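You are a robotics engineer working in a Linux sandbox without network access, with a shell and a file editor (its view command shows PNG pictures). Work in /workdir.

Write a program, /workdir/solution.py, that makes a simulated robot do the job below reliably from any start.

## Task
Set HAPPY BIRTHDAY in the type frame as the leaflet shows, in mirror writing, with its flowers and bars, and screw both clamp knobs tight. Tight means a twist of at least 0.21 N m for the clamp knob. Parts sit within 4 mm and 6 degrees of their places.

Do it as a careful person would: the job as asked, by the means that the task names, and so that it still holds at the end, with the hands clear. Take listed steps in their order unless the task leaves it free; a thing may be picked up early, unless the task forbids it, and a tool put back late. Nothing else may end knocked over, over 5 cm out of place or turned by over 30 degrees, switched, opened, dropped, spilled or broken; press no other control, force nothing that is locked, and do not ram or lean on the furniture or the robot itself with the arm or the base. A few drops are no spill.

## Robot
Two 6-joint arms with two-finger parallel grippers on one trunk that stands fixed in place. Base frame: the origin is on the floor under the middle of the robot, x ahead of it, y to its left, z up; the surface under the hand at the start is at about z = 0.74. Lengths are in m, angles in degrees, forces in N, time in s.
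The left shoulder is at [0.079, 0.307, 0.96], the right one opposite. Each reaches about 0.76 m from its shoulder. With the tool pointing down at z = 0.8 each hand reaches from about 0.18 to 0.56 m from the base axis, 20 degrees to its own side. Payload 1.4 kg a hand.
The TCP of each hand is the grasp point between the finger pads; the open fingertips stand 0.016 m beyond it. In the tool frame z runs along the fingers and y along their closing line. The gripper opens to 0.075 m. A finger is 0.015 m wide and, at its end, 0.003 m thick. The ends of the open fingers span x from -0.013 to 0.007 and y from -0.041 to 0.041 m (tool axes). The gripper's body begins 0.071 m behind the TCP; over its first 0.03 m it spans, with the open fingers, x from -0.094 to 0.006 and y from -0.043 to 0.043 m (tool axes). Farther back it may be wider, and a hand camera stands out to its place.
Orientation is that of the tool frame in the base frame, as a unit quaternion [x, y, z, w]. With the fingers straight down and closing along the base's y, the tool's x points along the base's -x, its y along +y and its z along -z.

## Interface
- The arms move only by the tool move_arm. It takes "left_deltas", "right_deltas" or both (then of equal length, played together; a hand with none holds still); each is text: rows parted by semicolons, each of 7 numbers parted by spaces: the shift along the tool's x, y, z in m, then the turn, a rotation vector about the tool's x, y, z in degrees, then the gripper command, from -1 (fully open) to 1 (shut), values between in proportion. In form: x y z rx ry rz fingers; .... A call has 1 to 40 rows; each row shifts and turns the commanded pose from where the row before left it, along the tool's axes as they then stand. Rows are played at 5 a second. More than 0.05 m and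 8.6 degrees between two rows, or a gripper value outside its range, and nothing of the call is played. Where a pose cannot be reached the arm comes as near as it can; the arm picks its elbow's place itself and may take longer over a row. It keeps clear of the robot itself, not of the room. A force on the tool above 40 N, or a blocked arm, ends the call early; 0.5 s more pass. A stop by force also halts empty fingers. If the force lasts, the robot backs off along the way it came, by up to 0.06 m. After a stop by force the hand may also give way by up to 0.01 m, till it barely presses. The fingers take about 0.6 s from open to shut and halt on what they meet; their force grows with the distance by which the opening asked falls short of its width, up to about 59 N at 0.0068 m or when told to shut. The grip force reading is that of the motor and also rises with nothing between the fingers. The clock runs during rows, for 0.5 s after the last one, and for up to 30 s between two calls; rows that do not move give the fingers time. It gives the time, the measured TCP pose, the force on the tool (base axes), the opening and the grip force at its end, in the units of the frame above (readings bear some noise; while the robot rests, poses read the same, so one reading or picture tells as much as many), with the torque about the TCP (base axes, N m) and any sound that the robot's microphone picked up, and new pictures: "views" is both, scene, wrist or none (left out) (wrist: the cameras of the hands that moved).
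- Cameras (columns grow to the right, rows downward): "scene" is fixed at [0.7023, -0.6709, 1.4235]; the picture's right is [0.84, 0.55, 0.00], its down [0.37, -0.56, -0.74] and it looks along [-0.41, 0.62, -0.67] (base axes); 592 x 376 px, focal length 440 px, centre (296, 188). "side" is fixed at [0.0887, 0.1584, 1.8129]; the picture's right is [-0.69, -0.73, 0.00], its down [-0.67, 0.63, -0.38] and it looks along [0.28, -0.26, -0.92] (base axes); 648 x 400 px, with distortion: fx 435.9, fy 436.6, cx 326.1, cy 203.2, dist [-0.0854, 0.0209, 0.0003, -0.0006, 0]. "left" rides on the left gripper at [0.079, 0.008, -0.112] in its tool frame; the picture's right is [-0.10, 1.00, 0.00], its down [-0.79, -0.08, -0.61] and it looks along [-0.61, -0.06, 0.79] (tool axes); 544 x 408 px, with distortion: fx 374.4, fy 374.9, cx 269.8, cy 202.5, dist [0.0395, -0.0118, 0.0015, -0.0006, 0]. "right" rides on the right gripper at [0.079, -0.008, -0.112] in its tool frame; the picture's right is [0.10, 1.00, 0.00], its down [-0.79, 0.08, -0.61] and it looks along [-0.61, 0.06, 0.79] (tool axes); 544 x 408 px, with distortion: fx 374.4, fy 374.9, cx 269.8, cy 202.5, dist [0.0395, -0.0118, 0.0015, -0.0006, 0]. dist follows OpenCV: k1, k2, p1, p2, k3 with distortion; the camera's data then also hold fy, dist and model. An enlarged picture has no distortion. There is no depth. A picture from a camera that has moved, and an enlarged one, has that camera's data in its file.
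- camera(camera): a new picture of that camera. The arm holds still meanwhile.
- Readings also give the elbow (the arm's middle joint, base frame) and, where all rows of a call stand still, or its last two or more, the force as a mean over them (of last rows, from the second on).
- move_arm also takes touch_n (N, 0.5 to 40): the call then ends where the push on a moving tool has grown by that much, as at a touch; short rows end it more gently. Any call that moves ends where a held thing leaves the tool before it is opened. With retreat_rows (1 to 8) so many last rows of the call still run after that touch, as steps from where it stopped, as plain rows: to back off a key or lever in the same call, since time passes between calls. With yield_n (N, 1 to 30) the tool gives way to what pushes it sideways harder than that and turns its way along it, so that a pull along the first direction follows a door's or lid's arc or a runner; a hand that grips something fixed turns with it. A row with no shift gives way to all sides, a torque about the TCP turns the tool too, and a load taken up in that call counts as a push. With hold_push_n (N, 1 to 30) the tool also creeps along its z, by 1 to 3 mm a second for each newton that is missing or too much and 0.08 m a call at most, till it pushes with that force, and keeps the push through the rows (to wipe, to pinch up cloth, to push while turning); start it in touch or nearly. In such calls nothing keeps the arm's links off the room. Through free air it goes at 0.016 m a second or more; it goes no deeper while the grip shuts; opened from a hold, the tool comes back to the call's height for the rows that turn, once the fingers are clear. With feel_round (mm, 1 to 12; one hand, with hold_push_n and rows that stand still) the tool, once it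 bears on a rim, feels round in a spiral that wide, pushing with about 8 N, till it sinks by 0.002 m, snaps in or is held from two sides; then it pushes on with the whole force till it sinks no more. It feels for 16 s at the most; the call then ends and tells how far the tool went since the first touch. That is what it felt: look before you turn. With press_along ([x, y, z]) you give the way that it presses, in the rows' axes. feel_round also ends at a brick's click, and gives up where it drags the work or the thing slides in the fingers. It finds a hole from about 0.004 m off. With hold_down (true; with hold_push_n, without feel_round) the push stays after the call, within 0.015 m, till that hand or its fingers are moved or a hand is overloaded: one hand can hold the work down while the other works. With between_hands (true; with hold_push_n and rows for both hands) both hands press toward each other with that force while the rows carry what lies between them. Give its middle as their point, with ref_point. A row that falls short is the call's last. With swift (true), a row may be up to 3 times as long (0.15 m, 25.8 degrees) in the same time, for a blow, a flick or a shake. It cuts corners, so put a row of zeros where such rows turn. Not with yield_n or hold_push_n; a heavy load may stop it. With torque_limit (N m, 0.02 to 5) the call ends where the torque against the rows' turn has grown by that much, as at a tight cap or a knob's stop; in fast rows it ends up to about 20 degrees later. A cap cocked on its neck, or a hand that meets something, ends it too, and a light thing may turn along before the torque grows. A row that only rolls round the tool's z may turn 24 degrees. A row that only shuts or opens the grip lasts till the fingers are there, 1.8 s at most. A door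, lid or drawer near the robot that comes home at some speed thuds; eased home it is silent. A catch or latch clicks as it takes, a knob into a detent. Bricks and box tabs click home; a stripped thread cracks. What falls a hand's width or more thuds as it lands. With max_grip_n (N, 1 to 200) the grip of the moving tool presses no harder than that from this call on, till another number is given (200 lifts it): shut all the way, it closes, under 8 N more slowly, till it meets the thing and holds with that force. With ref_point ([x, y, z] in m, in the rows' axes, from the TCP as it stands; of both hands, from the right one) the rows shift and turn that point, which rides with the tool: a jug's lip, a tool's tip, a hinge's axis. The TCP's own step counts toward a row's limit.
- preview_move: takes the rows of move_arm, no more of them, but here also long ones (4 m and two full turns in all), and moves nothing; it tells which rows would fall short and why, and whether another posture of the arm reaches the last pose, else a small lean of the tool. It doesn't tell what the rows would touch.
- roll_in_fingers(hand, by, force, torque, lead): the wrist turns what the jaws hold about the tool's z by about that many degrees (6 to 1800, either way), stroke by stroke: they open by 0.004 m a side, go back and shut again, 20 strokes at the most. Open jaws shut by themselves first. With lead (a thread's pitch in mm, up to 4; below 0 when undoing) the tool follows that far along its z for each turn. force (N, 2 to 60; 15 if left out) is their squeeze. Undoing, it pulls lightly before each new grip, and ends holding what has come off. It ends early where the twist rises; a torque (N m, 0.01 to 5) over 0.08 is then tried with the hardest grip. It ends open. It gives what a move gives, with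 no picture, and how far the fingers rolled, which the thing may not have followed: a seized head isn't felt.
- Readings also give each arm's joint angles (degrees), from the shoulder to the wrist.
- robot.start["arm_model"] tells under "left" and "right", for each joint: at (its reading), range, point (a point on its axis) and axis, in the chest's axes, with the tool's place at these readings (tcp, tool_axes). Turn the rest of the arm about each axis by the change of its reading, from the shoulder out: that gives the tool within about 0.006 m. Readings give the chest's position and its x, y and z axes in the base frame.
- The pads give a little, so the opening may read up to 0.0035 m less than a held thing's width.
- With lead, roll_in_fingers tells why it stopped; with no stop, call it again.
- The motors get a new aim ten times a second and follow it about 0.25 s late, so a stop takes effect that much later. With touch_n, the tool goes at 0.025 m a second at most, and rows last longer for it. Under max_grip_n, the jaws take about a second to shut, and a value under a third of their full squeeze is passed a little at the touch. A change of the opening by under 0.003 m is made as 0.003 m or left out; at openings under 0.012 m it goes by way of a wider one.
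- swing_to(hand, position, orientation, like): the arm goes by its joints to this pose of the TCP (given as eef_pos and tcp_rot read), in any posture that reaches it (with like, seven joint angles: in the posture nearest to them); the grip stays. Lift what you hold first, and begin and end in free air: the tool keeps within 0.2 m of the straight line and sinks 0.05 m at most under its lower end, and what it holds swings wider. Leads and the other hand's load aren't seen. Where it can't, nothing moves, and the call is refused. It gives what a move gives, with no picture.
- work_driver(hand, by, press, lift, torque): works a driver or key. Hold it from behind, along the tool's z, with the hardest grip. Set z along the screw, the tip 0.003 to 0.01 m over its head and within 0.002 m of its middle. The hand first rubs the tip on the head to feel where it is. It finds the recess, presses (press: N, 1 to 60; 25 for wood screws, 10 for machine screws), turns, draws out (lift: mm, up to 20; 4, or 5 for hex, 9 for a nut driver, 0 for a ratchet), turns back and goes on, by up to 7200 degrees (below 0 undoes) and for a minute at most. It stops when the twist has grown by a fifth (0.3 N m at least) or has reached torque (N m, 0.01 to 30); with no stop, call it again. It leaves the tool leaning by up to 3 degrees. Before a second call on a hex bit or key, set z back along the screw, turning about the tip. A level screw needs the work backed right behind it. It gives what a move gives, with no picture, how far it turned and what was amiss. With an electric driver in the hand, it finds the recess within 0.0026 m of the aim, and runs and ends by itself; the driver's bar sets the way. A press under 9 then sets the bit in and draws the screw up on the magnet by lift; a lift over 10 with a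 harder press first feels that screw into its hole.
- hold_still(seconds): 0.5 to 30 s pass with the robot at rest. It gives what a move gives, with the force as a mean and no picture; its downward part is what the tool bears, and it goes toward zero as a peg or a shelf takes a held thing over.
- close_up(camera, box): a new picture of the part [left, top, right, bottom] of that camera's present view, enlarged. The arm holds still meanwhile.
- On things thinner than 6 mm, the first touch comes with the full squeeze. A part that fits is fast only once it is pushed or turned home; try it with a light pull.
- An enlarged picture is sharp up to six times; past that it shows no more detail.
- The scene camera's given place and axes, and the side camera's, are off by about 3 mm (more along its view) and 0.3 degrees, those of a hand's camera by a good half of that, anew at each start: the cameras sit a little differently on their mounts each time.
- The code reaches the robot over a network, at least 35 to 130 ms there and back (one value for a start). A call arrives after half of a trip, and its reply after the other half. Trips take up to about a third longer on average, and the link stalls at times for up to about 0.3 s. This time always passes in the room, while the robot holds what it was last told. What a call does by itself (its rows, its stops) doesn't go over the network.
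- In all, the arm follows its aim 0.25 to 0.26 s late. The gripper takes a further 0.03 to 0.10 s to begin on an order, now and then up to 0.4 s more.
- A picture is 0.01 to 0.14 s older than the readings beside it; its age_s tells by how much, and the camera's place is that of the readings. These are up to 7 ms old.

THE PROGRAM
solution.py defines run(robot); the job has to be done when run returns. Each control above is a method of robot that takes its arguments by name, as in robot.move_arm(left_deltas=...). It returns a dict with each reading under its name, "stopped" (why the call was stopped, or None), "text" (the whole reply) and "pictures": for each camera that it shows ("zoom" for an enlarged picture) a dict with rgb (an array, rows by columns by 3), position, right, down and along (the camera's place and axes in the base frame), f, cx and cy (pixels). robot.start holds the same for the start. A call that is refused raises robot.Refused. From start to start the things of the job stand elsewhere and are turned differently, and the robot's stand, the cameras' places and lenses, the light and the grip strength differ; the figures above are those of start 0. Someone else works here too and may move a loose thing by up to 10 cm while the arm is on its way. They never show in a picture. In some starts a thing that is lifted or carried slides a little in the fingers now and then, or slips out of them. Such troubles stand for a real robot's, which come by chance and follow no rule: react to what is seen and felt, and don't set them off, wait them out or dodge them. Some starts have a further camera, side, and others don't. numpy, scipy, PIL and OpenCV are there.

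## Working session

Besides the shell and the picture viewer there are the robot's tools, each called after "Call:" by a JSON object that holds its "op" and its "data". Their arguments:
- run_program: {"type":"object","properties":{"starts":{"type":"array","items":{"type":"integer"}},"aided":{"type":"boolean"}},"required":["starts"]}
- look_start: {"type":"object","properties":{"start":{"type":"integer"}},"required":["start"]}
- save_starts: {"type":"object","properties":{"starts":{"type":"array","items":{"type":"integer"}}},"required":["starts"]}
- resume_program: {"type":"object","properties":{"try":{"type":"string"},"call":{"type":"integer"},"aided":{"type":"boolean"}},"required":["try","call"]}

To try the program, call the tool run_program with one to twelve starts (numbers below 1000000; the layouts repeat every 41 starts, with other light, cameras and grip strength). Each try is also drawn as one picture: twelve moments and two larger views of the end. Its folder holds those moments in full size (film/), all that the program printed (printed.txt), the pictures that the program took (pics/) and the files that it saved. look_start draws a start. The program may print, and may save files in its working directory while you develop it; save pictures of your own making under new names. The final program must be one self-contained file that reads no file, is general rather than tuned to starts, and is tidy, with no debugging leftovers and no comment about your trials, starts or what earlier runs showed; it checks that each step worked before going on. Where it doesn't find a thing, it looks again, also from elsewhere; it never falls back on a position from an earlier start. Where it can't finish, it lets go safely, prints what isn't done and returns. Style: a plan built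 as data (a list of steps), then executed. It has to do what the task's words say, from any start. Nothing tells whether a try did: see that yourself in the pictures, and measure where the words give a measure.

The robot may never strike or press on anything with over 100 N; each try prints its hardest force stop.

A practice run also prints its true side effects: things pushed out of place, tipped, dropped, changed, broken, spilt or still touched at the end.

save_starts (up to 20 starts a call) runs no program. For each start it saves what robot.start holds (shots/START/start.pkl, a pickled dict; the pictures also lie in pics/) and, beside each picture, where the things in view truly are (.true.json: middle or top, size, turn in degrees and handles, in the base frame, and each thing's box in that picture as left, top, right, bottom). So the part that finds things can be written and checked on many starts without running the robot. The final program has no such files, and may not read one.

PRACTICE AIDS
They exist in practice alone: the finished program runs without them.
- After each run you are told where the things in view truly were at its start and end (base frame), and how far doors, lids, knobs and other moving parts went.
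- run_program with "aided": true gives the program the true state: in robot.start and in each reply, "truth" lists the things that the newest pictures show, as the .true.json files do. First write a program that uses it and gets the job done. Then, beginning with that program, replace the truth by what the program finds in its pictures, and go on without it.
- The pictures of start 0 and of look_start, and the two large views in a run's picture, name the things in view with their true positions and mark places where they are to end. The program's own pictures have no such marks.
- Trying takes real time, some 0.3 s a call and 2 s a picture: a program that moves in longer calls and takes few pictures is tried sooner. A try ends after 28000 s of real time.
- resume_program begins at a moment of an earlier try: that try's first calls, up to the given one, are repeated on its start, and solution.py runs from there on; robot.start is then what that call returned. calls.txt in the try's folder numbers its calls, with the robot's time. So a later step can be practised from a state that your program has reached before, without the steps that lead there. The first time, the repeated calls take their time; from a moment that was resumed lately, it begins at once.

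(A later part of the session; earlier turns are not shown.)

```bash
cd /workdir; cat src/e_arm.py
```

```text
# ---------------------------------------------------------------- moving an arm

FULL_OPENING = 0.075
# A joint that moves one way stays behind its aim by  way * (a + b |torque|) + c own weight's torque + d + e load's torque.
FRICTION = np.array([[.27, 0, 0, 0, 0], [.4, .1, -.03, 0, -.7], [.45, .06, 0, 0, -.7]] + [[.58, .13, 0, 0, -5]] * 3) * DEG
FRICTION_DOUBT = np.array([[.1, 0, 0, .03, 0], [.2, .04, .06, .1, .4], [.2, .05, .06, .1, .4]] + [[.2, .1, .15, .08, 3]] * 3) * DEG
SCATTER = np.array([0.12, 0.25, 0.28, 0.14, 0.14, 0.14]) * DEG
JOINT_SETS = np.array(list(itertools.product((False, True), repeat=6)))


class Trouble(Exception):
    """A step did not go as it should."""


def eased(n):
    """n rising shares of a way, slow at both ends."""
    pace = np.minimum(1, np.minimum(np.arange(n) + 1, n - np.arange(n) - 0.4) / 2.5)
    return np.cumsum(pace) / pace.sum()


class Arm:
    """One arm. Poses given to it are true poses; it makes up for the joints' errors, play and friction."""

    def __init__(self, robot, world, hand):
        self.robot, self.world, self.hand = robot, world, hand
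        self.friction = FRICTION.copy()
        self.friction_cov = np.array([np.diag(d ** 2) for d in FRICTION_DOUBT])
        self.opening, self.view = FULL_OPENING, None
        self.grasp = self.first_grasp = self.held_width = self.dropped = None
        self.grasp_share, self.command_known = 0.0, False
        self.q, self.lash = None, np.zeros(6)
        self.read(robot.start)
        self.command = fk(hand, self.q)

    @property
    def tool(self):
        return self.world.tool(self.hand)

    @property
    def held(self):
        return self.world.held[self.hand]

    def read(self, reply):
        q = np.array(reply[self.hand + '_joint angles'])[[0, 1, 3, 4, 5, 6]] * DEG
        J = jacobian(self.hand, q)[:3]
        miss = reply[self.hand + '_eef_pos'] - fk(self.hand, q)[:3, 3]
        q = q + J.T @ np.linalg.solve(J @ J.T + 0.02 * np.eye(3), miss)
        if self.q is not None:
            self.lash = np.clip(self.lash + (q - self.q) / PLAY, -1, 1)
        self.q, self.width, self.reply = q, reply[self.hand + '_grip_width'], reply
        self.world.note_joints(self.hand, q, self.lash)

    def drag_terms(self, q, way):
        own, whole = [weight_torques(self.hand, q, load) for load in (0, self.world.load(self.hand))]
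        return np.c_[way, way * abs(whole), own, np.ones(6), whole - own]

    def learn_friction(self, way):
        behind, all_terms = ik(self.hand, self.command) - self.q, self.drag_terms(self.q, way)
        if abs(way * (behind - (all_terms * self.friction).sum(1))).max() > 2 * DEG:
            self.command_known = False
        for j, terms in enumerate(all_terms if self.command_known else ()):
            self.friction_cov[j, 3, 3] += (0.15 * SCATTER[j]) ** 2
            miss, gain = behind[j] - terms @ self.friction[j], self.friction_cov[j] @ terms
            if way[j]:
                doubt = terms @ gain + SCATTER[j] ** 2 + miss ** 2 / 4
                self.friction[j] += gain * miss / doubt
                self.friction_cov[j] -= np.outer(gain, gain) / doubt

    def learn_drift(self, way):
        """With the elbow nearly straight, a millimetre's error in the commanded pose is a degree of the elbow: take it out."""
        aim = ik(self.hand, self.command)
        if way[2] and self.q[2] < BEND + 35 * DEG:
            miss = aim[2] - self.q[2] - (self.drag_terms(self.q, way) * self.friction)[2].sum()
            self.command = fk(self.hand, aim - 0.7 * miss * np.array([0, -0.5, 1, -0.5, 0, 0]))

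    def send(self, poses, rest=0, **options):
        """Play commanded poses as rows, then rest rows; a row that falls short is the last."""
        rows, fingers, before = [], 1 - 2 * self.opening / FULL_OPENING, self.command
        for T in poses:
            step = inv(before) @ T
            spin = rotvec(step[:3, :3])
            n = int(max(np.linalg.norm(step[:3, 3]) / 0.048, np.linalg.norm(spin) / (8.4 * DEG))) + 1
            rows += [[*(step[:3, 3] @ rot(spin * k / n) / n), *(spin / n / DEG), fingers] for k in range(n)]
            before = T
        rows += [[0, 0, 0, 0, 0, 0, fingers]] * rest
        self.command = before
        for k in range(0, len(rows), 40):
            text = ';'.join(' '.join(f'{v:.7f}' for v in row) for row in rows[k:k + 40])
            self.read(self.robot.move_arm(**{self.hand + '_deltas': text}, **options))
            if self.reply['stopped'] or 'out of reach' in self.reply['text']:
                self.command, self.command_known = fk(self.hand, self.q), False
                break
        reason = self.reply['stopped']
        if self.held and (self.width < self.held_width / 2 or 'left the tool' in (reason or '')):
            self.dropped, self.world.held[self.hand] = self.held.kind, None
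            raise Trouble(f'the {self.dropped} slipped from the fingers')
        if reason:
            raise Trouble(f'the {self.hand} arm was {reason}')

    def swing(self, q):
        """Go by the joints to these readings; afterwards the commanded pose is known exactly."""
        T = fk(self.hand, q)
        self.robot.swing_to(hand=self.hand, position=T[:3, 3].tolist(), orientation=Rotation.from_matrix(T[:3, :3]).as_quat().tolist(),
                            like=(np.insert(q, 2, 0) / DEG).tolist())
        self.command, self.command_known = T, True
        self.send([], rest=2)

    def follow(self, path, rest=2, touching=False, **options):
        """Lead the true joint angles through path, aiming ahead of each joint by its friction."""
        before, q, way, ways, aims = self.world.angles(self.hand), self.q, np.zeros(6), [], []
        start, roam = self.q, abs(np.array(path) - before).max(0)
        for angles in path:
            way = np.where((abs(angles - before) > 0.004 * DEG) & (roam > 0.06 * DEG), np.sign(angles - before), way)
            lash = np.where(way == 0, self.lash, way)
            q = angles - self.world.bends(self.hand, q + angles - before, lash)
            if not aims:
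                aims.append(start + (self.drag_terms(start, 0.8 * way) * self.friction).sum(1))
            aims.append(q + (self.drag_terms(q, way) * self.friction).sum(1))
            ways.append(way)
            before = angles
        lowest = np.maximum(LOW + DEG, [-9, -9, BEND + 8 * DEG, -9, -9, -9])
        self.send([fk(self.hand, np.clip(aim, lowest, HIGH - DEG)) for aim in aims], rest, **options)
        last = np.vstack([start, *path])[-4:]
        sure = (way * (self.q - start) > 0.3 * DEG) & (np.array(ways[-3:]) == way).all(0)
        self.lash = np.where(abs(last[-1] - last[0]) > 0.5 * DEG, way, self.lash) if len(path) > 3 else self.lash
        self.world.joints[self.hand] = self.q, self.lash
        if not touching:
            moved = np.sign(self.q - start) * (abs(self.q - start) > 0.3 * DEG)
            self.learn_drift(moved if len(path) < 3 else way * sure)
            self.learn_friction(way * sure)

    def glide(self, *goals, pace=10 * MM, **options):
        """Move the tool along straight lines through these poses."""
        T, path = self.tool, []
        for goal in goals:
            d = offset(T, goal)
            n = int(max(np.linalg.norm(d[:3]) / pace, np.linalg.norm(d[3:]) / (0.35 * DEG * pace / MM))) + 2
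            path += [self.world.angles_for(self.hand, nudge(T, d * share)) for share in eased(n)]
            T = goal
        self.follow(path, **options)

    def settle(self, goal, tolerance, point):
        """Trim the pose until the tool's point is within tolerance (a nudge) of where goal has it.

        Each joint that is moved brings its own scatter, so only the most useful ones are; one that sticks is urged harder.
        """
        urge = np.zeros(6)
        for attempt in itertools.count():
            self.resync()
            T, angles = self.tool, self.world.angles(self.hand)
            miss = offset(T @ shift(point), goal @ shift(point)) / tolerance
            J = carry(T[:3, :3] @ point) @ jacobian(self.hand, angles) / tolerance[:, None]
            choices = []
            for used in JOINT_SETS:
                A = J * used
                step = np.linalg.solve(A.T @ A + np.eye(6) / (8 * DEG) ** 2, A.T @ miss)
                choices.append((((miss - A @ step) ** 2).sum() + 0.5 * ((A * SCATTER) ** 2).sum(), step))
            step = min(choices, key=lambda choice: choice[0])[1]
            if abs(miss).max() < (1 if attempt < 4 else 2) or attempt == 7 or not step.any():
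                return abs(miss).max()
            urge *= urge * step > 0
            self.follow([angles + (step + urge) * share for share in ((0.6, 1) if abs(step).max() > DEG else (1,))], rest=1)
            stuck = (self.world.angles(self.hand) - angles) * step < 0.3 * step ** 2
            urge = stuck * np.clip(urge + 0.7 * step, -0.8 * DEG, 0.8 * DEG)

    def bulk(self):
        """Points on the hand and on what it holds, in the tool's frame."""
        points = hand_points(self.opening, self.width)
        return np.vstack([points, apply(self.grasp, self.held.shape.corners)]) if self.held else points

    def route(self, q0, q1):
        """Joint angles from q0 to q1 that arch over the things on the table; None if something is in the way."""
        mount, zero, points = self.world.mount(self.hand), self.world.errors[self.hand][ZERO], self.bulk()

        def gap(q):
            return min(self.world.easel.gap(apply(mount @ fk(self.hand, q), points)).min(), stand_gap(fk(self.hand, q - zero)))

        poses = mount @ fk(self.hand, np.linspace(q0, q1, 9))
        length = max(max(np.linalg.norm(d[:3]) / 0.045, np.linalg.norm(d[3:]) / (8 * DEG)) for d in map(offset, poses, poses[1:]))
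        low, high = [apply(T, points)[:, 2].min() for T in (poses[0], poses[-1])]
        margin = min(0.014, gap(q0) - 0.004, gap(q1) - 0.004)
        path = []
        for share in eased(int(8 * length) + 4):
            T, height = mount @ fk(self.hand, q0 + (q1 - q0) * share), low + (high - low) * share
            arch = min(1, 8 * length * min(share, 1 - share)) * max(0, self.world.cruise + 12 * MM - height)
            for lift in height + np.array([arch, 0]) - apply(T, points)[:, 2].min():
                lifted = shift(lift * Z) @ T
                q = self.world.angles_for(self.hand, lifted if lift > 0 or np.isfinite(self.world.strain(self.hand, lifted)) else T)
                if gap(q) > margin:
                    path.append(q)
                    break
            else:
                return None
        return path

    def rise(self):
        """Lift the hand till it is above everything on the table."""
        goal = self.above(self.tool)
        if (goal - self.tool)[2, 3] > 6 * MM:
            self.glide(goal, rest=1)
        self.resync()

    def resync(self):
        """In free air, make the commanded pose known again."""
        if not self.command_known and stand_gap(self.command) > 0.02:
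            with suppress(self.robot.Refused):
                self.swing(self.q + (self.drag_terms(self.q, np.zeros(6)) * self.friction).sum(1))

    def travel(self, goal):
        """Go through free air to a pose above the things, if need be drawing the hand in on the way."""
        self.rise()
        hand, base = self.hand, shoulder(self.hand) * [1, 1, 0]
        q0, q1 = self.world.angles(hand), self.world.angles_for(hand, goal)
        azimuth = -SIDE[hand] * np.clip((q0[0] + q1[0]) / 2, -40 * DEG, 50 * DEG)
        middles = [np.r_[ik(hand, downward(base + rot(azimuth * Z) @ p, azimuth))[:5], (q0[5] + q1[5]) / 2] for p in ([.36, 0, .86], [.32, 0, 1])]
        drawn = [[self.world.angles_for(hand, shift(d * unit((base - T[:3, 3]) * [1, 1, 0])) @ T) for T in (self.tool, goal)] for d in (0.08, 0.16)]
        detours = [[]] + [[q] for q in [*middles, *drawn[0], *drawn[1]]] + [[a, q, b] for (a, b), q in itertools.product(drawn, middles)]
        for vias in detours:
            poses = [self.world.mount(hand) @ fk(hand, q) for q in vias]
            if all(np.isfinite(self.world.strain(hand, T)) and self.world.easel.gap(apply(T, self.bulk())).min() > 0.012 for T in poses):
                legs = [self.route(a, b) for a, b in zip([q0, *vias], [*vias, q1])]
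                if None not in legs:
                    self.follow(sum(legs, []))
                    if np.linalg.norm(offset(self.tool, goal)[:3]) < 0.03:
                        return self.resync()
                    break
        raise Trouble(f'no free way for the {hand} arm')

    def home(self):
        s = SIDE[self.hand]
        return downward([0.21, 0.45 * s, 0.98], 45 * DEG * s)

    @property
    def parked(self):
        return np.linalg.norm(offset(self.tool, self.home())[:3]) < 0.04

    def park(self):
        if not self.parked:
            self.travel(self.home())

    def above(self, T):
        """T, raised till the hand and its load are over everything on the table."""
        return raised(T, max(0, self.world.cruise - apply(T, self.bulk())[:, 2].min()))

    def picture(self):
        """A picture from the hand's camera, once the arm is at rest."""
        for _ in range(3):
            picture = self.robot.camera(camera=self.hand)['pictures'][self.hand]
            if (abs(offset(fk(self.hand, self.q) @ HAND_CAMERA[self.hand], camera_pose(picture))) < spread(1.3, 0.25)).all():
                break
            self.send([], rest=2)
        return View(picture, self.hand)

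    def blind_view(self):
        """What the camera could see past the shut fingers, for planning a look."""
        view = View(self.robot.start['pictures'][self.hand], self.hand)
        view.T = HAND_CAMERA[self.hand]
        view.cover(np.vstack([FINGER, FINGER * [1, -1, 1]]))
        view.cover(prism(rectangle(0.096, 0.14, (-0.042, 0)), -0.09, -0.056))
        return view

    def take(self, thing, grasp):
        self.world.held[self.hand], self.grasp, self.first_grasp, self.grasp_share, self.held_width = thing, grasp, grasp, 0.0, self.width

    def fingers(self, opening, **options):
        self.opening = float(np.clip(opening, 0, FULL_OPENING))
        if opening:
            self.world.held[self.hand] = None
        self.send([], rest=1, **options)
```

```bash
cd /workdir; cat src/f_plan.py
```

```text
# ---------------------------------------------------------------- choosing a grip and a way in

TIP = np.array([0.001, 0, FINGERTIP])
FINGER_BODY = Solids.around(FINGER[:8], FINGER[4:])
RELAY_COST, SWITCH_COST, TURN_COST = 7, 1, 25


@dataclass
class Grip:
    """The tool's pose in a thing's own axes, and the thing's width between the fingers.

    A rough grip may turn the thing against the pads, and only serves to take it to a better place on the table.
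    """
    T: np.ndarray
    width: float
    cost: float
    rough: bool = False


@dataclass
class Seat:
    """Where a thing goes, in the frame's axes: poses in free air, poses in touch, and how it lies when let go.

    The fingers open by release each, and then shove it that far toward the far rail.
    """
    clear: list
    touch: list
    home: np.ndarray
    release: float
    axis: np.ndarray = None
    shove: float = 0.0
    stud: bool = False


@dataclass
class Stroke:
    """The shut fingers of a hand, turned as T, go from start to end; that moves a thing by way."""
    cost: float
    hand: str = None
    T: np.ndarray = None
    start: np.ndarray = None
    end: np.ndarray = None
    way: np.ndarray = None


@dataclass
class Move:
    """A thing at T is taken to a seat, or, with none, to wherever its grasp then allows."""
    cost: float
    thing: Thing
    T: np.ndarray
    hand: str
    grip: Grip
    seat: Seat
    opening: float = None


def distrust(tool, failed, width=20 * DEG):
    """A cost for turning the hand much as it was in these poses, in which it failed."""
    return sum(5 * np.exp(-(offset(tool, T)[3:] ** 2).sum() / width ** 2) for T in failed)


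def gripping_faces(kind):
    """For each way to close on an upright thing: the turn, the width, places along it (mm) and the fingertips' height."""
    if kind == 'knob':
        return [(yaw * DEG, 2 * KNOB_RADIUS, [0], KNOB_HEAD + 2 * MM) for yaw in range(0, 180, 15)]
    if kind == 'clamp':
        return [(0, HANDLE[1], [0], CLAMP[2] + 6 * MM), (np.pi / 2, HANDLE[0], [0], CLAMP[2] + 5 * MM)]
    if kind == 'bar':
        return [(0, BAR[1], [0, -20, 20, -40, 40], 7 * MM)]
    return [(0, DEPTH, [0, -2, -4], WOOD - 9.5 * MM), (np.pi / 2, WIDTH[kind], [0], WOOD - 11 * MM)]


def exact_grips(kind):
    slide = 20 if kind == 'bar' else 3
    return [Grip(downward([x * MM, 0, z], yaw + back, lean * DEG) @ shift(-TIP), width, ((lean - 12) / 25) ** 2 + (x / slide) ** 2 / 2)
            for yaw, width, places, z in gripping_faces(kind) for x, back, lean in itertools.product(places, (0, np.pi), range(-10, 45, 10))]


def pinch_lines(kind):
    """The ways across a thing that is not round, however it lies: the line, the width and its middle."""
    middle = SHAPES[kind].middle
    if kind == 'clamp':
        return ([(axis, HANDLE @ axis, (CLAMP[2] + HANDLE[2] / 2) * Z) for axis in (X, Y)]
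                + [(axis, CLAMP @ axis, [x, 0, CLAMP[2] / 2]) for axis in (Y, Z) for x in (-0.025, 0.025)])
    if kind == 'bar':
        return [(axis, BAR @ axis, middle + x * X) for axis in (Y, Z) for x in (0, -0.035, 0.035)]
    return [(X, WIDTH[kind], middle), (Y, DEPTH, middle), (Z, RELIEF, middle)]


def squared(grasp, kind, width):
    """A rough grasp once the pads have turned the thing flat against them; the opening tells which faces they hold."""
    line = grasp[1, :3]
    level = unit(line * [1, 1, 0])
    options = [(level, width)] if kind == 'knob' else [(axis * np.copysign(1, axis @ line), across) for axis, across, _ in pinch_lines(kind)]
    if kind in WIDTH:
        options.append((level, np.hypot(WIDTH[kind], DEPTH) - 2 * MM))
    axis, _ = min(options, key=lambda option: abs(option[1] - width - MM) / (8 * MM) - option[0] @ line)
    spin = np.cross(grasp[:3, :3] @ axis, Y)
    return turn(unit(spin + 1e-12) * np.arccos(min(1, axis @ line)), TIP) @ grasp


def rough_grips(kind):
    faces = [(*face, 0) for face in gripping_faces(kind)]
    skews, tilts = [0] if kind == 'knob' else [0, -8, 8, -16, 16], [0, -12, 12]
    if kind in WIDTH:
        faces = [(yaw, width, [0, 6 - (WIDTH[kind] + DEPTH - width) / 2 / MM], z, 0) for yaw, width, _, z, _ in faces]
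        faces += [(s * np.arctan2(WIDTH[kind], DEPTH), np.hypot(WIDTH[kind], DEPTH), [0], WOOD - 9 * MM, 2) for s in (-1, 1)]
        faces += [(0, DEPTH, [0], WOOD - 4.5 * MM, 3)]
    elif kind != 'knob':
        width = (BAR if kind == 'bar' else CLAMP)[1]
        faces += [(0, width, [-66, -52, 52, 66] + [-32, 32] * (kind == 'clamp'), 8 * MM, 0)]
        skews, tilts = [0, -4, 4], [0, -10, 10, -20, 20, -28, 28]
    options = []
    for yaw, width, places, z, cost in faces:
        for x, back, skewed, tilt, lean in itertools.product(places, (0, 180), skews, tilts, [*range(-35, 45, 7), 46, 50]):
            T = (flat(0, 0, yaw + back * DEG, z + max(0, abs(tilt) - 12) * 0.15 * MM) @ flat(x * MM, 0, skewed * DEG, 0)
                 @ turn(tilt * DEG * X) @ downward(np.zeros(3), 0, lean * DEG))
            awry = (skewed / 12) ** 2 + (tilt / 9) ** 2 + abs(x) / 4 if kind in WIDTH else (skewed / 3) ** 2 + (tilt / 12) ** 2 + abs(x) / 30
            options.append(Grip(T @ shift(-TIP), width + 0.2 * MM * (abs(skewed) + abs(tilt)), cost + awry + (lean / 40) ** 2, True))
    return options


def any_grips(thing):
    """Grips for a thing that lies anyhow, in groups that differ only in how deep the fingers reach."""
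    R, groups = thing.T[:3, :3], []
    if thing.kind == 'knob':
        level = np.arctan2(R[2, 1], R[2, 0]) + np.pi / 2
        lines = [(rot((level + a * DEG) * Z)[:, 0], 2 * KNOB_RADIUS, (KNOB_HEAD + KNOB_TOP) / 2 * Z) for a in range(0, 180, 45)]
    else:
        lines = pinch_lines(thing.kind)
    for (axis, width, centre), sign, lean in itertools.product(lines, (1, -1), (-36, -28, -15, 0, 15, 30, 40, 46, 52)):
        if abs(R[2] @ axis) < 0.72:
            down = unit(axis * (R[2] @ axis) - R[2])
            T = pose(np.c_[np.cross(sign * axis, down), sign * axis, down], centre) @ turn(-lean * DEG * Y)
            groups.append([Grip(T @ shift(depth * MM * Z - TIP), width, cost + (lean / 50) ** 2, True)
                           for depth, cost in ((4, 0), (1, 1), (-2.5, 4), (-6, 9))])
    return groups


GRIPS = {kind: exact_grips(kind) for kind in STOCK}


def block_seat(x, y, gap, height, shove):
    """A block goes in tipped back, so that the far finger clears the bar, and slides up to its right neighbour."""
    home = flat(x - 1.5 * MM, y, -np.pi / 2, BED)
    tipped = turn(-20 * DEG * Y, home[:3, 3] - DEPTH / 2 * X) @ home
    clear, touch = [(0, gap, 24 * MM), (0, gap, height)], [(0, -3 * MM, height), (0, -2.5 * MM, -MM)]
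    return Seat(*[[shift(p) @ tipped for p in points] for points in (clear, touch)], shift(1.5 * MM * X) @ home, 7 * MM, X, shove)


def bar_seat(x, gap, shove):
    """A bar goes in right end first, slides up to the side rail and is levelled."""
    home = flat(x - gap, 0, np.pi / 2, BED)
    corner = home[:3, 3] - [BAR[1] / 2, INSIDE[1] - 1 * MM, 0]
    clear, touch = [(0, 5, 24, 5), (0, 5, 3, 5)], [(0, -4, 2, 5), (0, -3.5, -1, 0)]
    return Seat(*[[shift(np.array(p[:3]) * MM) @ turn(p[3] * DEG * X, corner) @ turn(-15 * DEG * Y, corner) @ home for p in points]
                  for points in (clear, touch)], shift(gap * bool(shove) * X) @ home, 3.5 * MM, X, shove)


def clamp_seat(x):
    """The clamp bar is slid up level to the type, above the studs' posts, then goes down like a spacing bar."""
    home = flat(x, 0, np.pi / 2, BED)
    corner = home[:3, 3] - [0, INSIDE[1] - 1 * MM, 0]
    back = (STUDS[0, 0] + 2.3 * MM - x + CLAMP[1] / 2) / 2 / MM
    clear = [(back, 5, 30, 0), (back, 5, 17, 0)]
    touch = [(3.5, 5, 16, 0), (2, 5, -0.5, 4.8), (1.5, -5, 0, 4.8), (1.5, -4.5, -2, 0)]
    return Seat(*[[shift(np.array(p[:3]) * MM) @ turn(p[3] * DEG * X, corner) @ home for p in points] for points in (clear, touch)],
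                home, 3 * MM)


def knob_seat(stud, yaw=0.0):
    """A knob is brought over its stud and pressed lightly onto it."""
    top = flat(*stud, yaw, STUD_TOP)
    return Seat([shift(z * MM * Z) @ top for z in (10, 3)], [shift(-8 * MM * Z) @ top], shift(-3 * MM * Z) @ top, 6 * MM, stud=True)


def table_seat(home, held=None):
    """A place on the table; the thing may be let go tilted, as held, to drop back on its face."""
    held = home if held is None else held
    return Seat([shift(10 * MM * Z) @ held], [shift(-1.5 * MM * Z) @ held], home, 6 * MM)


class Planner:
    def __init__(self, world):
        self.world, self.failed_grips = world, []

    def awkwardness(self, points):
        """How far these points lie outside the part of the table where the hands work well."""
        hemmed = np.maximum(0, 0.075 - self.world.easel.gap(points * [1, 1, 0] + (TABLE + 0.07) * Z))
        return np.maximum(0, remoteness(points) - 0.55) + np.maximum(0, 0.28 - points[:, 0]) + hemmed

    def crowding(self, tools, openings, thing):
        """A cost for the hand's nearness to anything but this thing at these poses."""
        world, gap = self.world, 1.0
        centre = tools[-1][:3, 3]
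        room = world.solids([thing], centre, 0.2)
        corners = np.vstack([apply(t.T, t.shape.corners) for t in world.things if t is not thing])
        corners = corners[np.linalg.norm(corners - centre, axis=1) < 0.08]
        for T, opening in itertools.product(tools, openings):
            points = apply(T, hand_points(opening))
            body = points[:len(HAND_POINTS)]
            local = apply(inv(T), corners)
            local[:, 1] = abs(local[:, 1]) - opening / 2
            gap = min(gap, room.gap(points).min(), points[:, 2].min() - TABLE, body[:, 2].min() - TABLE - 0.008,
                      room.gap(body).min() - 0.005, FINGER_BODY.gap(local).min(initial=1))
        return np.inf if gap < -2 * MM else (max(0, 3.5 * MM - gap) / (1.5 * MM)) ** 2

    def taking(self, T, grip, thing):
        """The cost of the hand's way down to a thing at T, and how wide it opens for that."""
        tools = [raised(T @ grip.T, z) for z in (0.02, 0.01, 0)]
        options, shut = [], self.crowding(tools[2:], [grip.width], thing)
        for spare, cost in ((0.018, 0), (0.011, 2), (0.007, 6)):
            if not options or min(options)[0] > cost:
                options.append((max(shut, self.crowding(tools, [grip.width + spare], thing)) + cost, grip.width + spare))
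        return min(options)

    def putting(self, seat, grip, thing):
        frame = self.world.frame.T
        last = seat.touch[-1]
        rest = pose(last[:3, :3], last[:3, 3] + (seat.home[:3, 3] - last[:3, 3]) * [0, 1, 0] + MM * Z)
        return max(self.crowding([frame @ T @ grip.T for T in seat.clear], [grip.width], thing),
                   self.crowding([frame @ rest @ grip.T], [grip.width, grip.width + 2 * seat.release], thing))

    def reach(self, hand, poses, options):
        """Strain of the arm for each of the thing's poses (first axes) and grips (last axis), there and above."""
        tools = poses[..., None, :, :] @ np.array([grip.T for grip in options])
        return np.maximum(self.world.strain(hand, tools), self.world.strain(hand, raised(tools, 0.03)))

    def swivel(self, hand, stud, tool):
        """The longest clockwise turn, from one heading to another, of a knob on this stud with the tool so placed on it."""
        yaws = np.arange(360, -360, -4) * DEG
        poses = self.world.frame.T @ np.array([flat(*stud, yaw, POST_TOP + 8 * MM) for yaw in yaws])
        costs = self.reach(hand, poses, [Grip(tool, 0, 0)])[:, 0]
        run = max((list(run) for free, run in itertools.groupby(range(len(yaws)), lambda k: costs[k] < 4) if free), key=len, default=[0])
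        return yaws[run[0]], yaws[run[-1]]

    def final_grips(self, hand, thing, seat):
        """The cost of each grip for bringing the thing into its seat with this hand."""
        options, frame = GRIPS[thing.kind], self.world.frame.T
        if seat.stud:
            leans = {round(grip.T[2, 0], 3): grip.T for grip in options}
            sweeps = {lean: -np.diff(self.swivel(hand, seat.home[:2, 3], T))[0] for lean, T in leans.items()}
            return np.array([20 / sweep + 4 * abs(grip.T[2, 0]) if (sweep := sweeps[round(grip.T[2, 0], 3)]) > 1 else np.inf for grip in options])
        costs = 2 * self.reach(hand, frame @ np.array(seat.clear + seat.touch), options).max(0)
        for k, grip in enumerate(options):
            if seat.axis is not None and abs((seat.home @ grip.T)[:3, 1] @ seat.axis) < 0.9:
                costs[k] = np.inf
            if np.isfinite(costs[k]):
                costs[k] += grip.cost + self.putting(seat, grip, thing) + distrust(grip.T, self.failed_grips, 12 * DEG)
        return costs

    def seat_cost(self, kind, seat):
        return min(self.final_grips(hand, Thing(kind, None), seat).min() for hand in SIDE)

    def free_spots(self, thing):
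        """Poses on the table, among the other things, with room around them."""
        world = self.world
        area = ConvexHull([t.T[:2, 3] for t in world.things] + world.found_at).equations
        spots = grid(np.arange(0.2, 0.7, 0.025), np.arange(-0.5, 0.55, 0.025), [TABLE])
        spots = spots[(spots[:, :2] @ area[:, :2].T + area[:, 2]).max(1) < -0.005]
        room = world.solids([thing])
        gaps = room.gap(spots + 4 * MM * Z)
        poses = np.array([flat(x, y, yaw) for (x, y, _), yaw in
                          itertools.product(spots[gaps >= min(0.036, np.percentile(gaps, 90))], np.arange(0, 360, 30) * DEG)])
        if thing.shape.radius > 0.05:
            gaps = np.array([room.gap(apply(T, np.linspace([-0.085, 0, 0.004], [0.085, 0, 0.004], 9))).min() for T in poses])
            poses = poses[gaps >= min(0.024, np.percentile(gaps, 98))]
        return poses

    def relays(self, thing, T, hand, options, spots, onward):
        """Moves of a thing at T to one of these spots, from each of which it costs onward to go on."""
        costs = self.reach(hand, T, options) + [grip.cost for grip in options]
        moves = []
        for k in np.flatnonzero(np.isfinite(costs)):
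            totals = costs[k] + onward + self.reach(hand, spots, [options[k]])[:, 0] + 4 * np.linalg.norm(spots[:, :3, 3] - T[:3, 3], axis=1)
            moves += [Move(RELAY_COST + totals[i], thing, T, hand, options[k], table_seat(self.world.in_frame(spots[i])))
                      for i in np.argsort(totals)[:12:4] if np.isfinite(totals[i])]
        return moves

    def plan(self, things, seat, busy):
        """The best next move for one of these things: into the seat, or to a place on the table that suits it better."""
        kind = things[0].kind
        final = {hand: self.final_grips(hand, things[0], seat) + SWITCH_COST * (hand != busy) for hand in SIDE}
        options, moves = GRIPS[kind], []
        starts = [(thing, thing.T @ turn(yaw * Z)) for thing in things for yaw in (0, np.pi)[:1 + (kind in TWO_WAYS)]]
        for (thing, T), hand in itertools.product(starts, SIDE):
            costs = self.reach(hand, T, options) + final[hand]
            moves += [Move(cost, thing, T, hand, grip, seat) for cost, grip in zip(costs, options) if np.isfinite(cost)]
        best, least = self.cheapest(moves, seat), min(costs.min() for costs in final.values())
        if best is None or best.cost > RELAY_COST + least:
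            spots = self.free_spots(things[0])
            onward = np.min([(self.reach(hand, spots, options) + final[hand]).min(1) for hand in SIDE], 0)
            moves = [move for (thing, T), hand in itertools.product(starts, SIDE) for move in self.relays(thing, T, hand, options, spots, onward)]
            best = self.cheapest(moves, seat, best)
        if best is None or best.cost > 3 * RELAY_COST + least:
            best = self.cheapest([move for thing in things for move in self.rough_moves(thing, 2.5 * RELAY_COST + least)], seat, best)
        return best

    def rough_moves(self, thing, onward=0.0):
        options, moves = rough_grips(thing.kind), []
        for hand in SIDE:
            costs = self.reach(hand, thing.T, options) + [grip.cost for grip in options]
            moves += [Move(costs[k] + onward, thing, thing.T, hand, options[k], None) for k in np.argsort(costs)[:200] if np.isfinite(costs[k])]
        return moves

    def set_downs(self, thing, hand, grip, spots, here):
        """Seats on the table for a thing in this grip, with their costs: the nearer to upright it comes to lie, the cheaper."""
        seats, kind = [], thing.kind
        bother = 4 * np.linalg.norm(spots[:, :3, 3] - here, axis=1) + 200 * self.awkwardness(spots[:, :3, 3])
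        for rank, R in attitudes(kind):
            tilts = [a * R @ grip.T[:3, 1] for a in (0, -12, 12, -22, 22)] + [a * X for a in (-38, 38) if kind == 'bar' and not rank]
            for tilt in tilts:
                held = lying(kind, rot(tilt * DEG) @ R)
                tool = held @ grip.T
                if tool[2, 2] < -0.55 and apply(tool, HAND_POINTS)[:, 2].min() > 0.01:
                    costs = self.reach(hand, spots @ held, [grip])[:, 0] + bother + TURN_COST * rank + tilt @ tilt / 11 ** 2
                    seats += [(costs[i], table_seat(self.world.in_frame(spots[i]) @ lying(kind, R), self.world.in_frame(spots[i]) @ held))
                              for i in np.argsort(costs)[:20:4] if np.isfinite(costs[i])]
        return seats

    def righting(self, thing):
        """The best move to bring a fallen thing to the table, upright or nearer to it."""
        moves, spots = [], self.free_spots(thing)
        for group, hand in itertools.product(any_grips(thing), SIDE):
            costs = self.reach(hand, thing.T, group) + [grip.cost for grip in group]
            totals = [cost + self.taking(thing.T, grip, thing)[0] if np.isfinite(cost) else cost for cost, grip in zip(costs, group)]
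            k = np.argmin(totals)
            if np.isfinite(totals[k]):
                moves += [Move(costs[k] + cost, thing, thing.T, hand, group[k], seat)
                          for cost, seat in self.set_downs(thing, hand, group[k], spots, thing.middle)]
        return self.cheapest(moves, None)

    def cheapest(self, moves, seat, best=None):
        """The best of these moves once the room for the hand is reckoned in."""
        for move in sorted(moves, key=lambda move: move.cost):
            if best is not None and move.cost > best.cost:
                break
            extra, move.opening = self.taking(move.T, move.grip, move.thing)
            extra += distrust(move.T @ move.grip.T, move.thing.failures[1:])
            relay = move.seat is not None and move.seat is not seat and np.isfinite(extra)
            move.cost += extra + (self.putting(move.seat, move.grip, move.thing) if relay else 0)
            if move.cost < (best.cost if best else np.inf):
                best = move
        return best

    def takeable(self, thing):
        """The least cost of gripping a thing where it lies."""
        options = GRIPS[thing.kind]
        moves = [Move(cost, thing, thing.T, hand, grip, None) for hand in SIDE
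                 for cost, grip in zip(self.reach(hand, thing.T, options), options) if np.isfinite(cost)]
        return getattr(self.cheapest(moves, None), 'cost', np.inf)

    def best_stroke(self, strokes, touched):
        """The best of these strokes once the room for the hand is reckoned in."""
        best = Stroke(np.inf)
        for stroke in sorted(strokes, key=lambda stroke: stroke.cost)[:400]:
            if stroke.cost < best.cost:
                stroke.cost += self.crowding([shift(stroke.start + z * Z) @ stroke.T for z in (0.015, 0)], [0], touched)
                if touched:
                    stroke.cost += distrust(stroke.T, touched.failures[1:])
                    stroke.cost += self.crowding([shift(p) @ stroke.T for p in ((stroke.start + stroke.end) / 2, stroke.end)], [0], touched)
                best = min(best, stroke, key=lambda stroke: stroke.cost)
        return best

    def stroke_strain(self, hand, turns, *places):
        """The arm's greatest strain with each of these turns at these places."""
        tools = np.array([turns] * len(places))
        for stack, place in zip(tools, places):
            stack[:, :3, 3] += place
        return self.world.strain(hand, tools).max(0)

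    def pushing(self, start, end):
        way = unit(end - start)
        turns = np.array([turn(-tilt * np.cross(Z, way)) @ downward(np.zeros(3), np.arctan2(way[1], way[0]) + yaw, lean) @ shift(-TIP)
                          for tilt, yaw, lean in grid([10, 20, 30, 40], [-90, 0, 90, 180], range(-10, 45, 10)) * DEG])
        return self.best_stroke([Stroke(cost + 3 * (1 + T[2, 2]), hand, T, start, end) for hand in SIDE
                                 for cost, T in zip(self.stroke_strain(hand, turns, start, end, start + 0.025 * Z), turns)], None)

    def free_ways(self, thing):
        """For each direction in which a thing can slide to a handier place: the way, and a cost that falls with the gain."""
        room, ways = self.world.solids([thing]), []
        rim = apply(thing.T, thing.shape.edges[:, :3]) * [1, 1, 0] + (TABLE + 3 * MM) * Z
        least = min(4 * MM, room.gap(rim).min() - MM)
        for yaw in np.arange(0, 360, 10) * DEG:
            steps = np.arange(1, 7)[:, None] * 7 * MM * rot(yaw * Z)[:, 0]
            free = np.array(list(itertools.takewhile(lambda way: room.gap(rim + way).min() > least, steps))).reshape(-1, 3)
            gains = self.awkwardness(thing.middle[None]) - self.awkwardness(thing.middle + free)
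            costs = [200 * max(0, 0.02 - room.gap(rim + way).min()) - 400 * gain for way, gain in zip(free, gains)]
            ways += [(way, cost) for way, cost, gain in zip(free, costs, gains) if cost == min(costs) and gain > 4 * MM]
        return ways

    def sweeping(self, thing):
        """The best stroke to sweep a thing to a handier place, hooking it or pushing it aside with the shut fingers."""
        fingers, strokes = hand_points(0)[len(HAND_POINTS):], []
        fingers, backs = fingers[fingers[:, 2] > -0.04], np.arange(0, 64, 2) * MM
        top, ways = apply(thing.T, thing.shape.corners)[:, 2].max(), self.free_ways(thing)
        for hand, depth in itertools.product(SIDE, np.array([6, 11, 16]) * MM):
            out = thing.middle - shoulder(hand)
            turns = np.array([downward(np.zeros(3), np.arctan2(out[1], out[0]) + yaw, lean) @ turn(roll * Z) for yaw, lean, roll in
                              grid(range(-30, 31, 10), [20, 30, 40, 46, 50, 54, 57, 60, 63], [0, -45, 45, -75, 75, -90, 90]) * DEG])
            turns[:, :3, 3] = -turns[:, :3, :3] @ TIP + 9 * MM * unit(turns[:, :3, 2] * [1, 1, 0])
            through = np.r_[thing.middle[:2], max(top - depth, TABLE + 4 * MM)]
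            turns[:, 2, 3] -= [apply(T, fingers)[:, 2].min() for T in turns]
            turns = turns[np.isfinite(self.stroke_strain(hand, turns, through))
                          & [apply(T, HAND_POINTS)[:, 2].min() + through[2] > TABLE + 7 * MM for T in turns]]
            for way, gain in ways if len(turns) else ():
                points = np.array([apply(T, fingers) for T in turns])[:, None] + (through - backs[:, None] * unit(way))[:, None]
                gaps = thing.solids.gap(points.reshape(-1, 3)).reshape(points.shape[:-1]).min(-1)
                touch, clear = [backs[(gaps > gap).argmax(1)] for gap in (0, 3.5 * MM)]
                starts, ends = through - clear[:, None] * unit(way), through - touch[:, None] * unit(way) + way
                costs = self.stroke_strain(hand, turns, starts, ends, starts + 0.03 * Z) + gain + ((clear - touch) / (7 * MM)) ** 2 + 0.015 / depth
                strokes += [Stroke(costs[k], hand, turns[k], starts[k], ends[k], way) for k in np.flatnonzero(np.isfinite(costs) & (clear > touch))]
        return self.best_stroke(strokes, thing)
```

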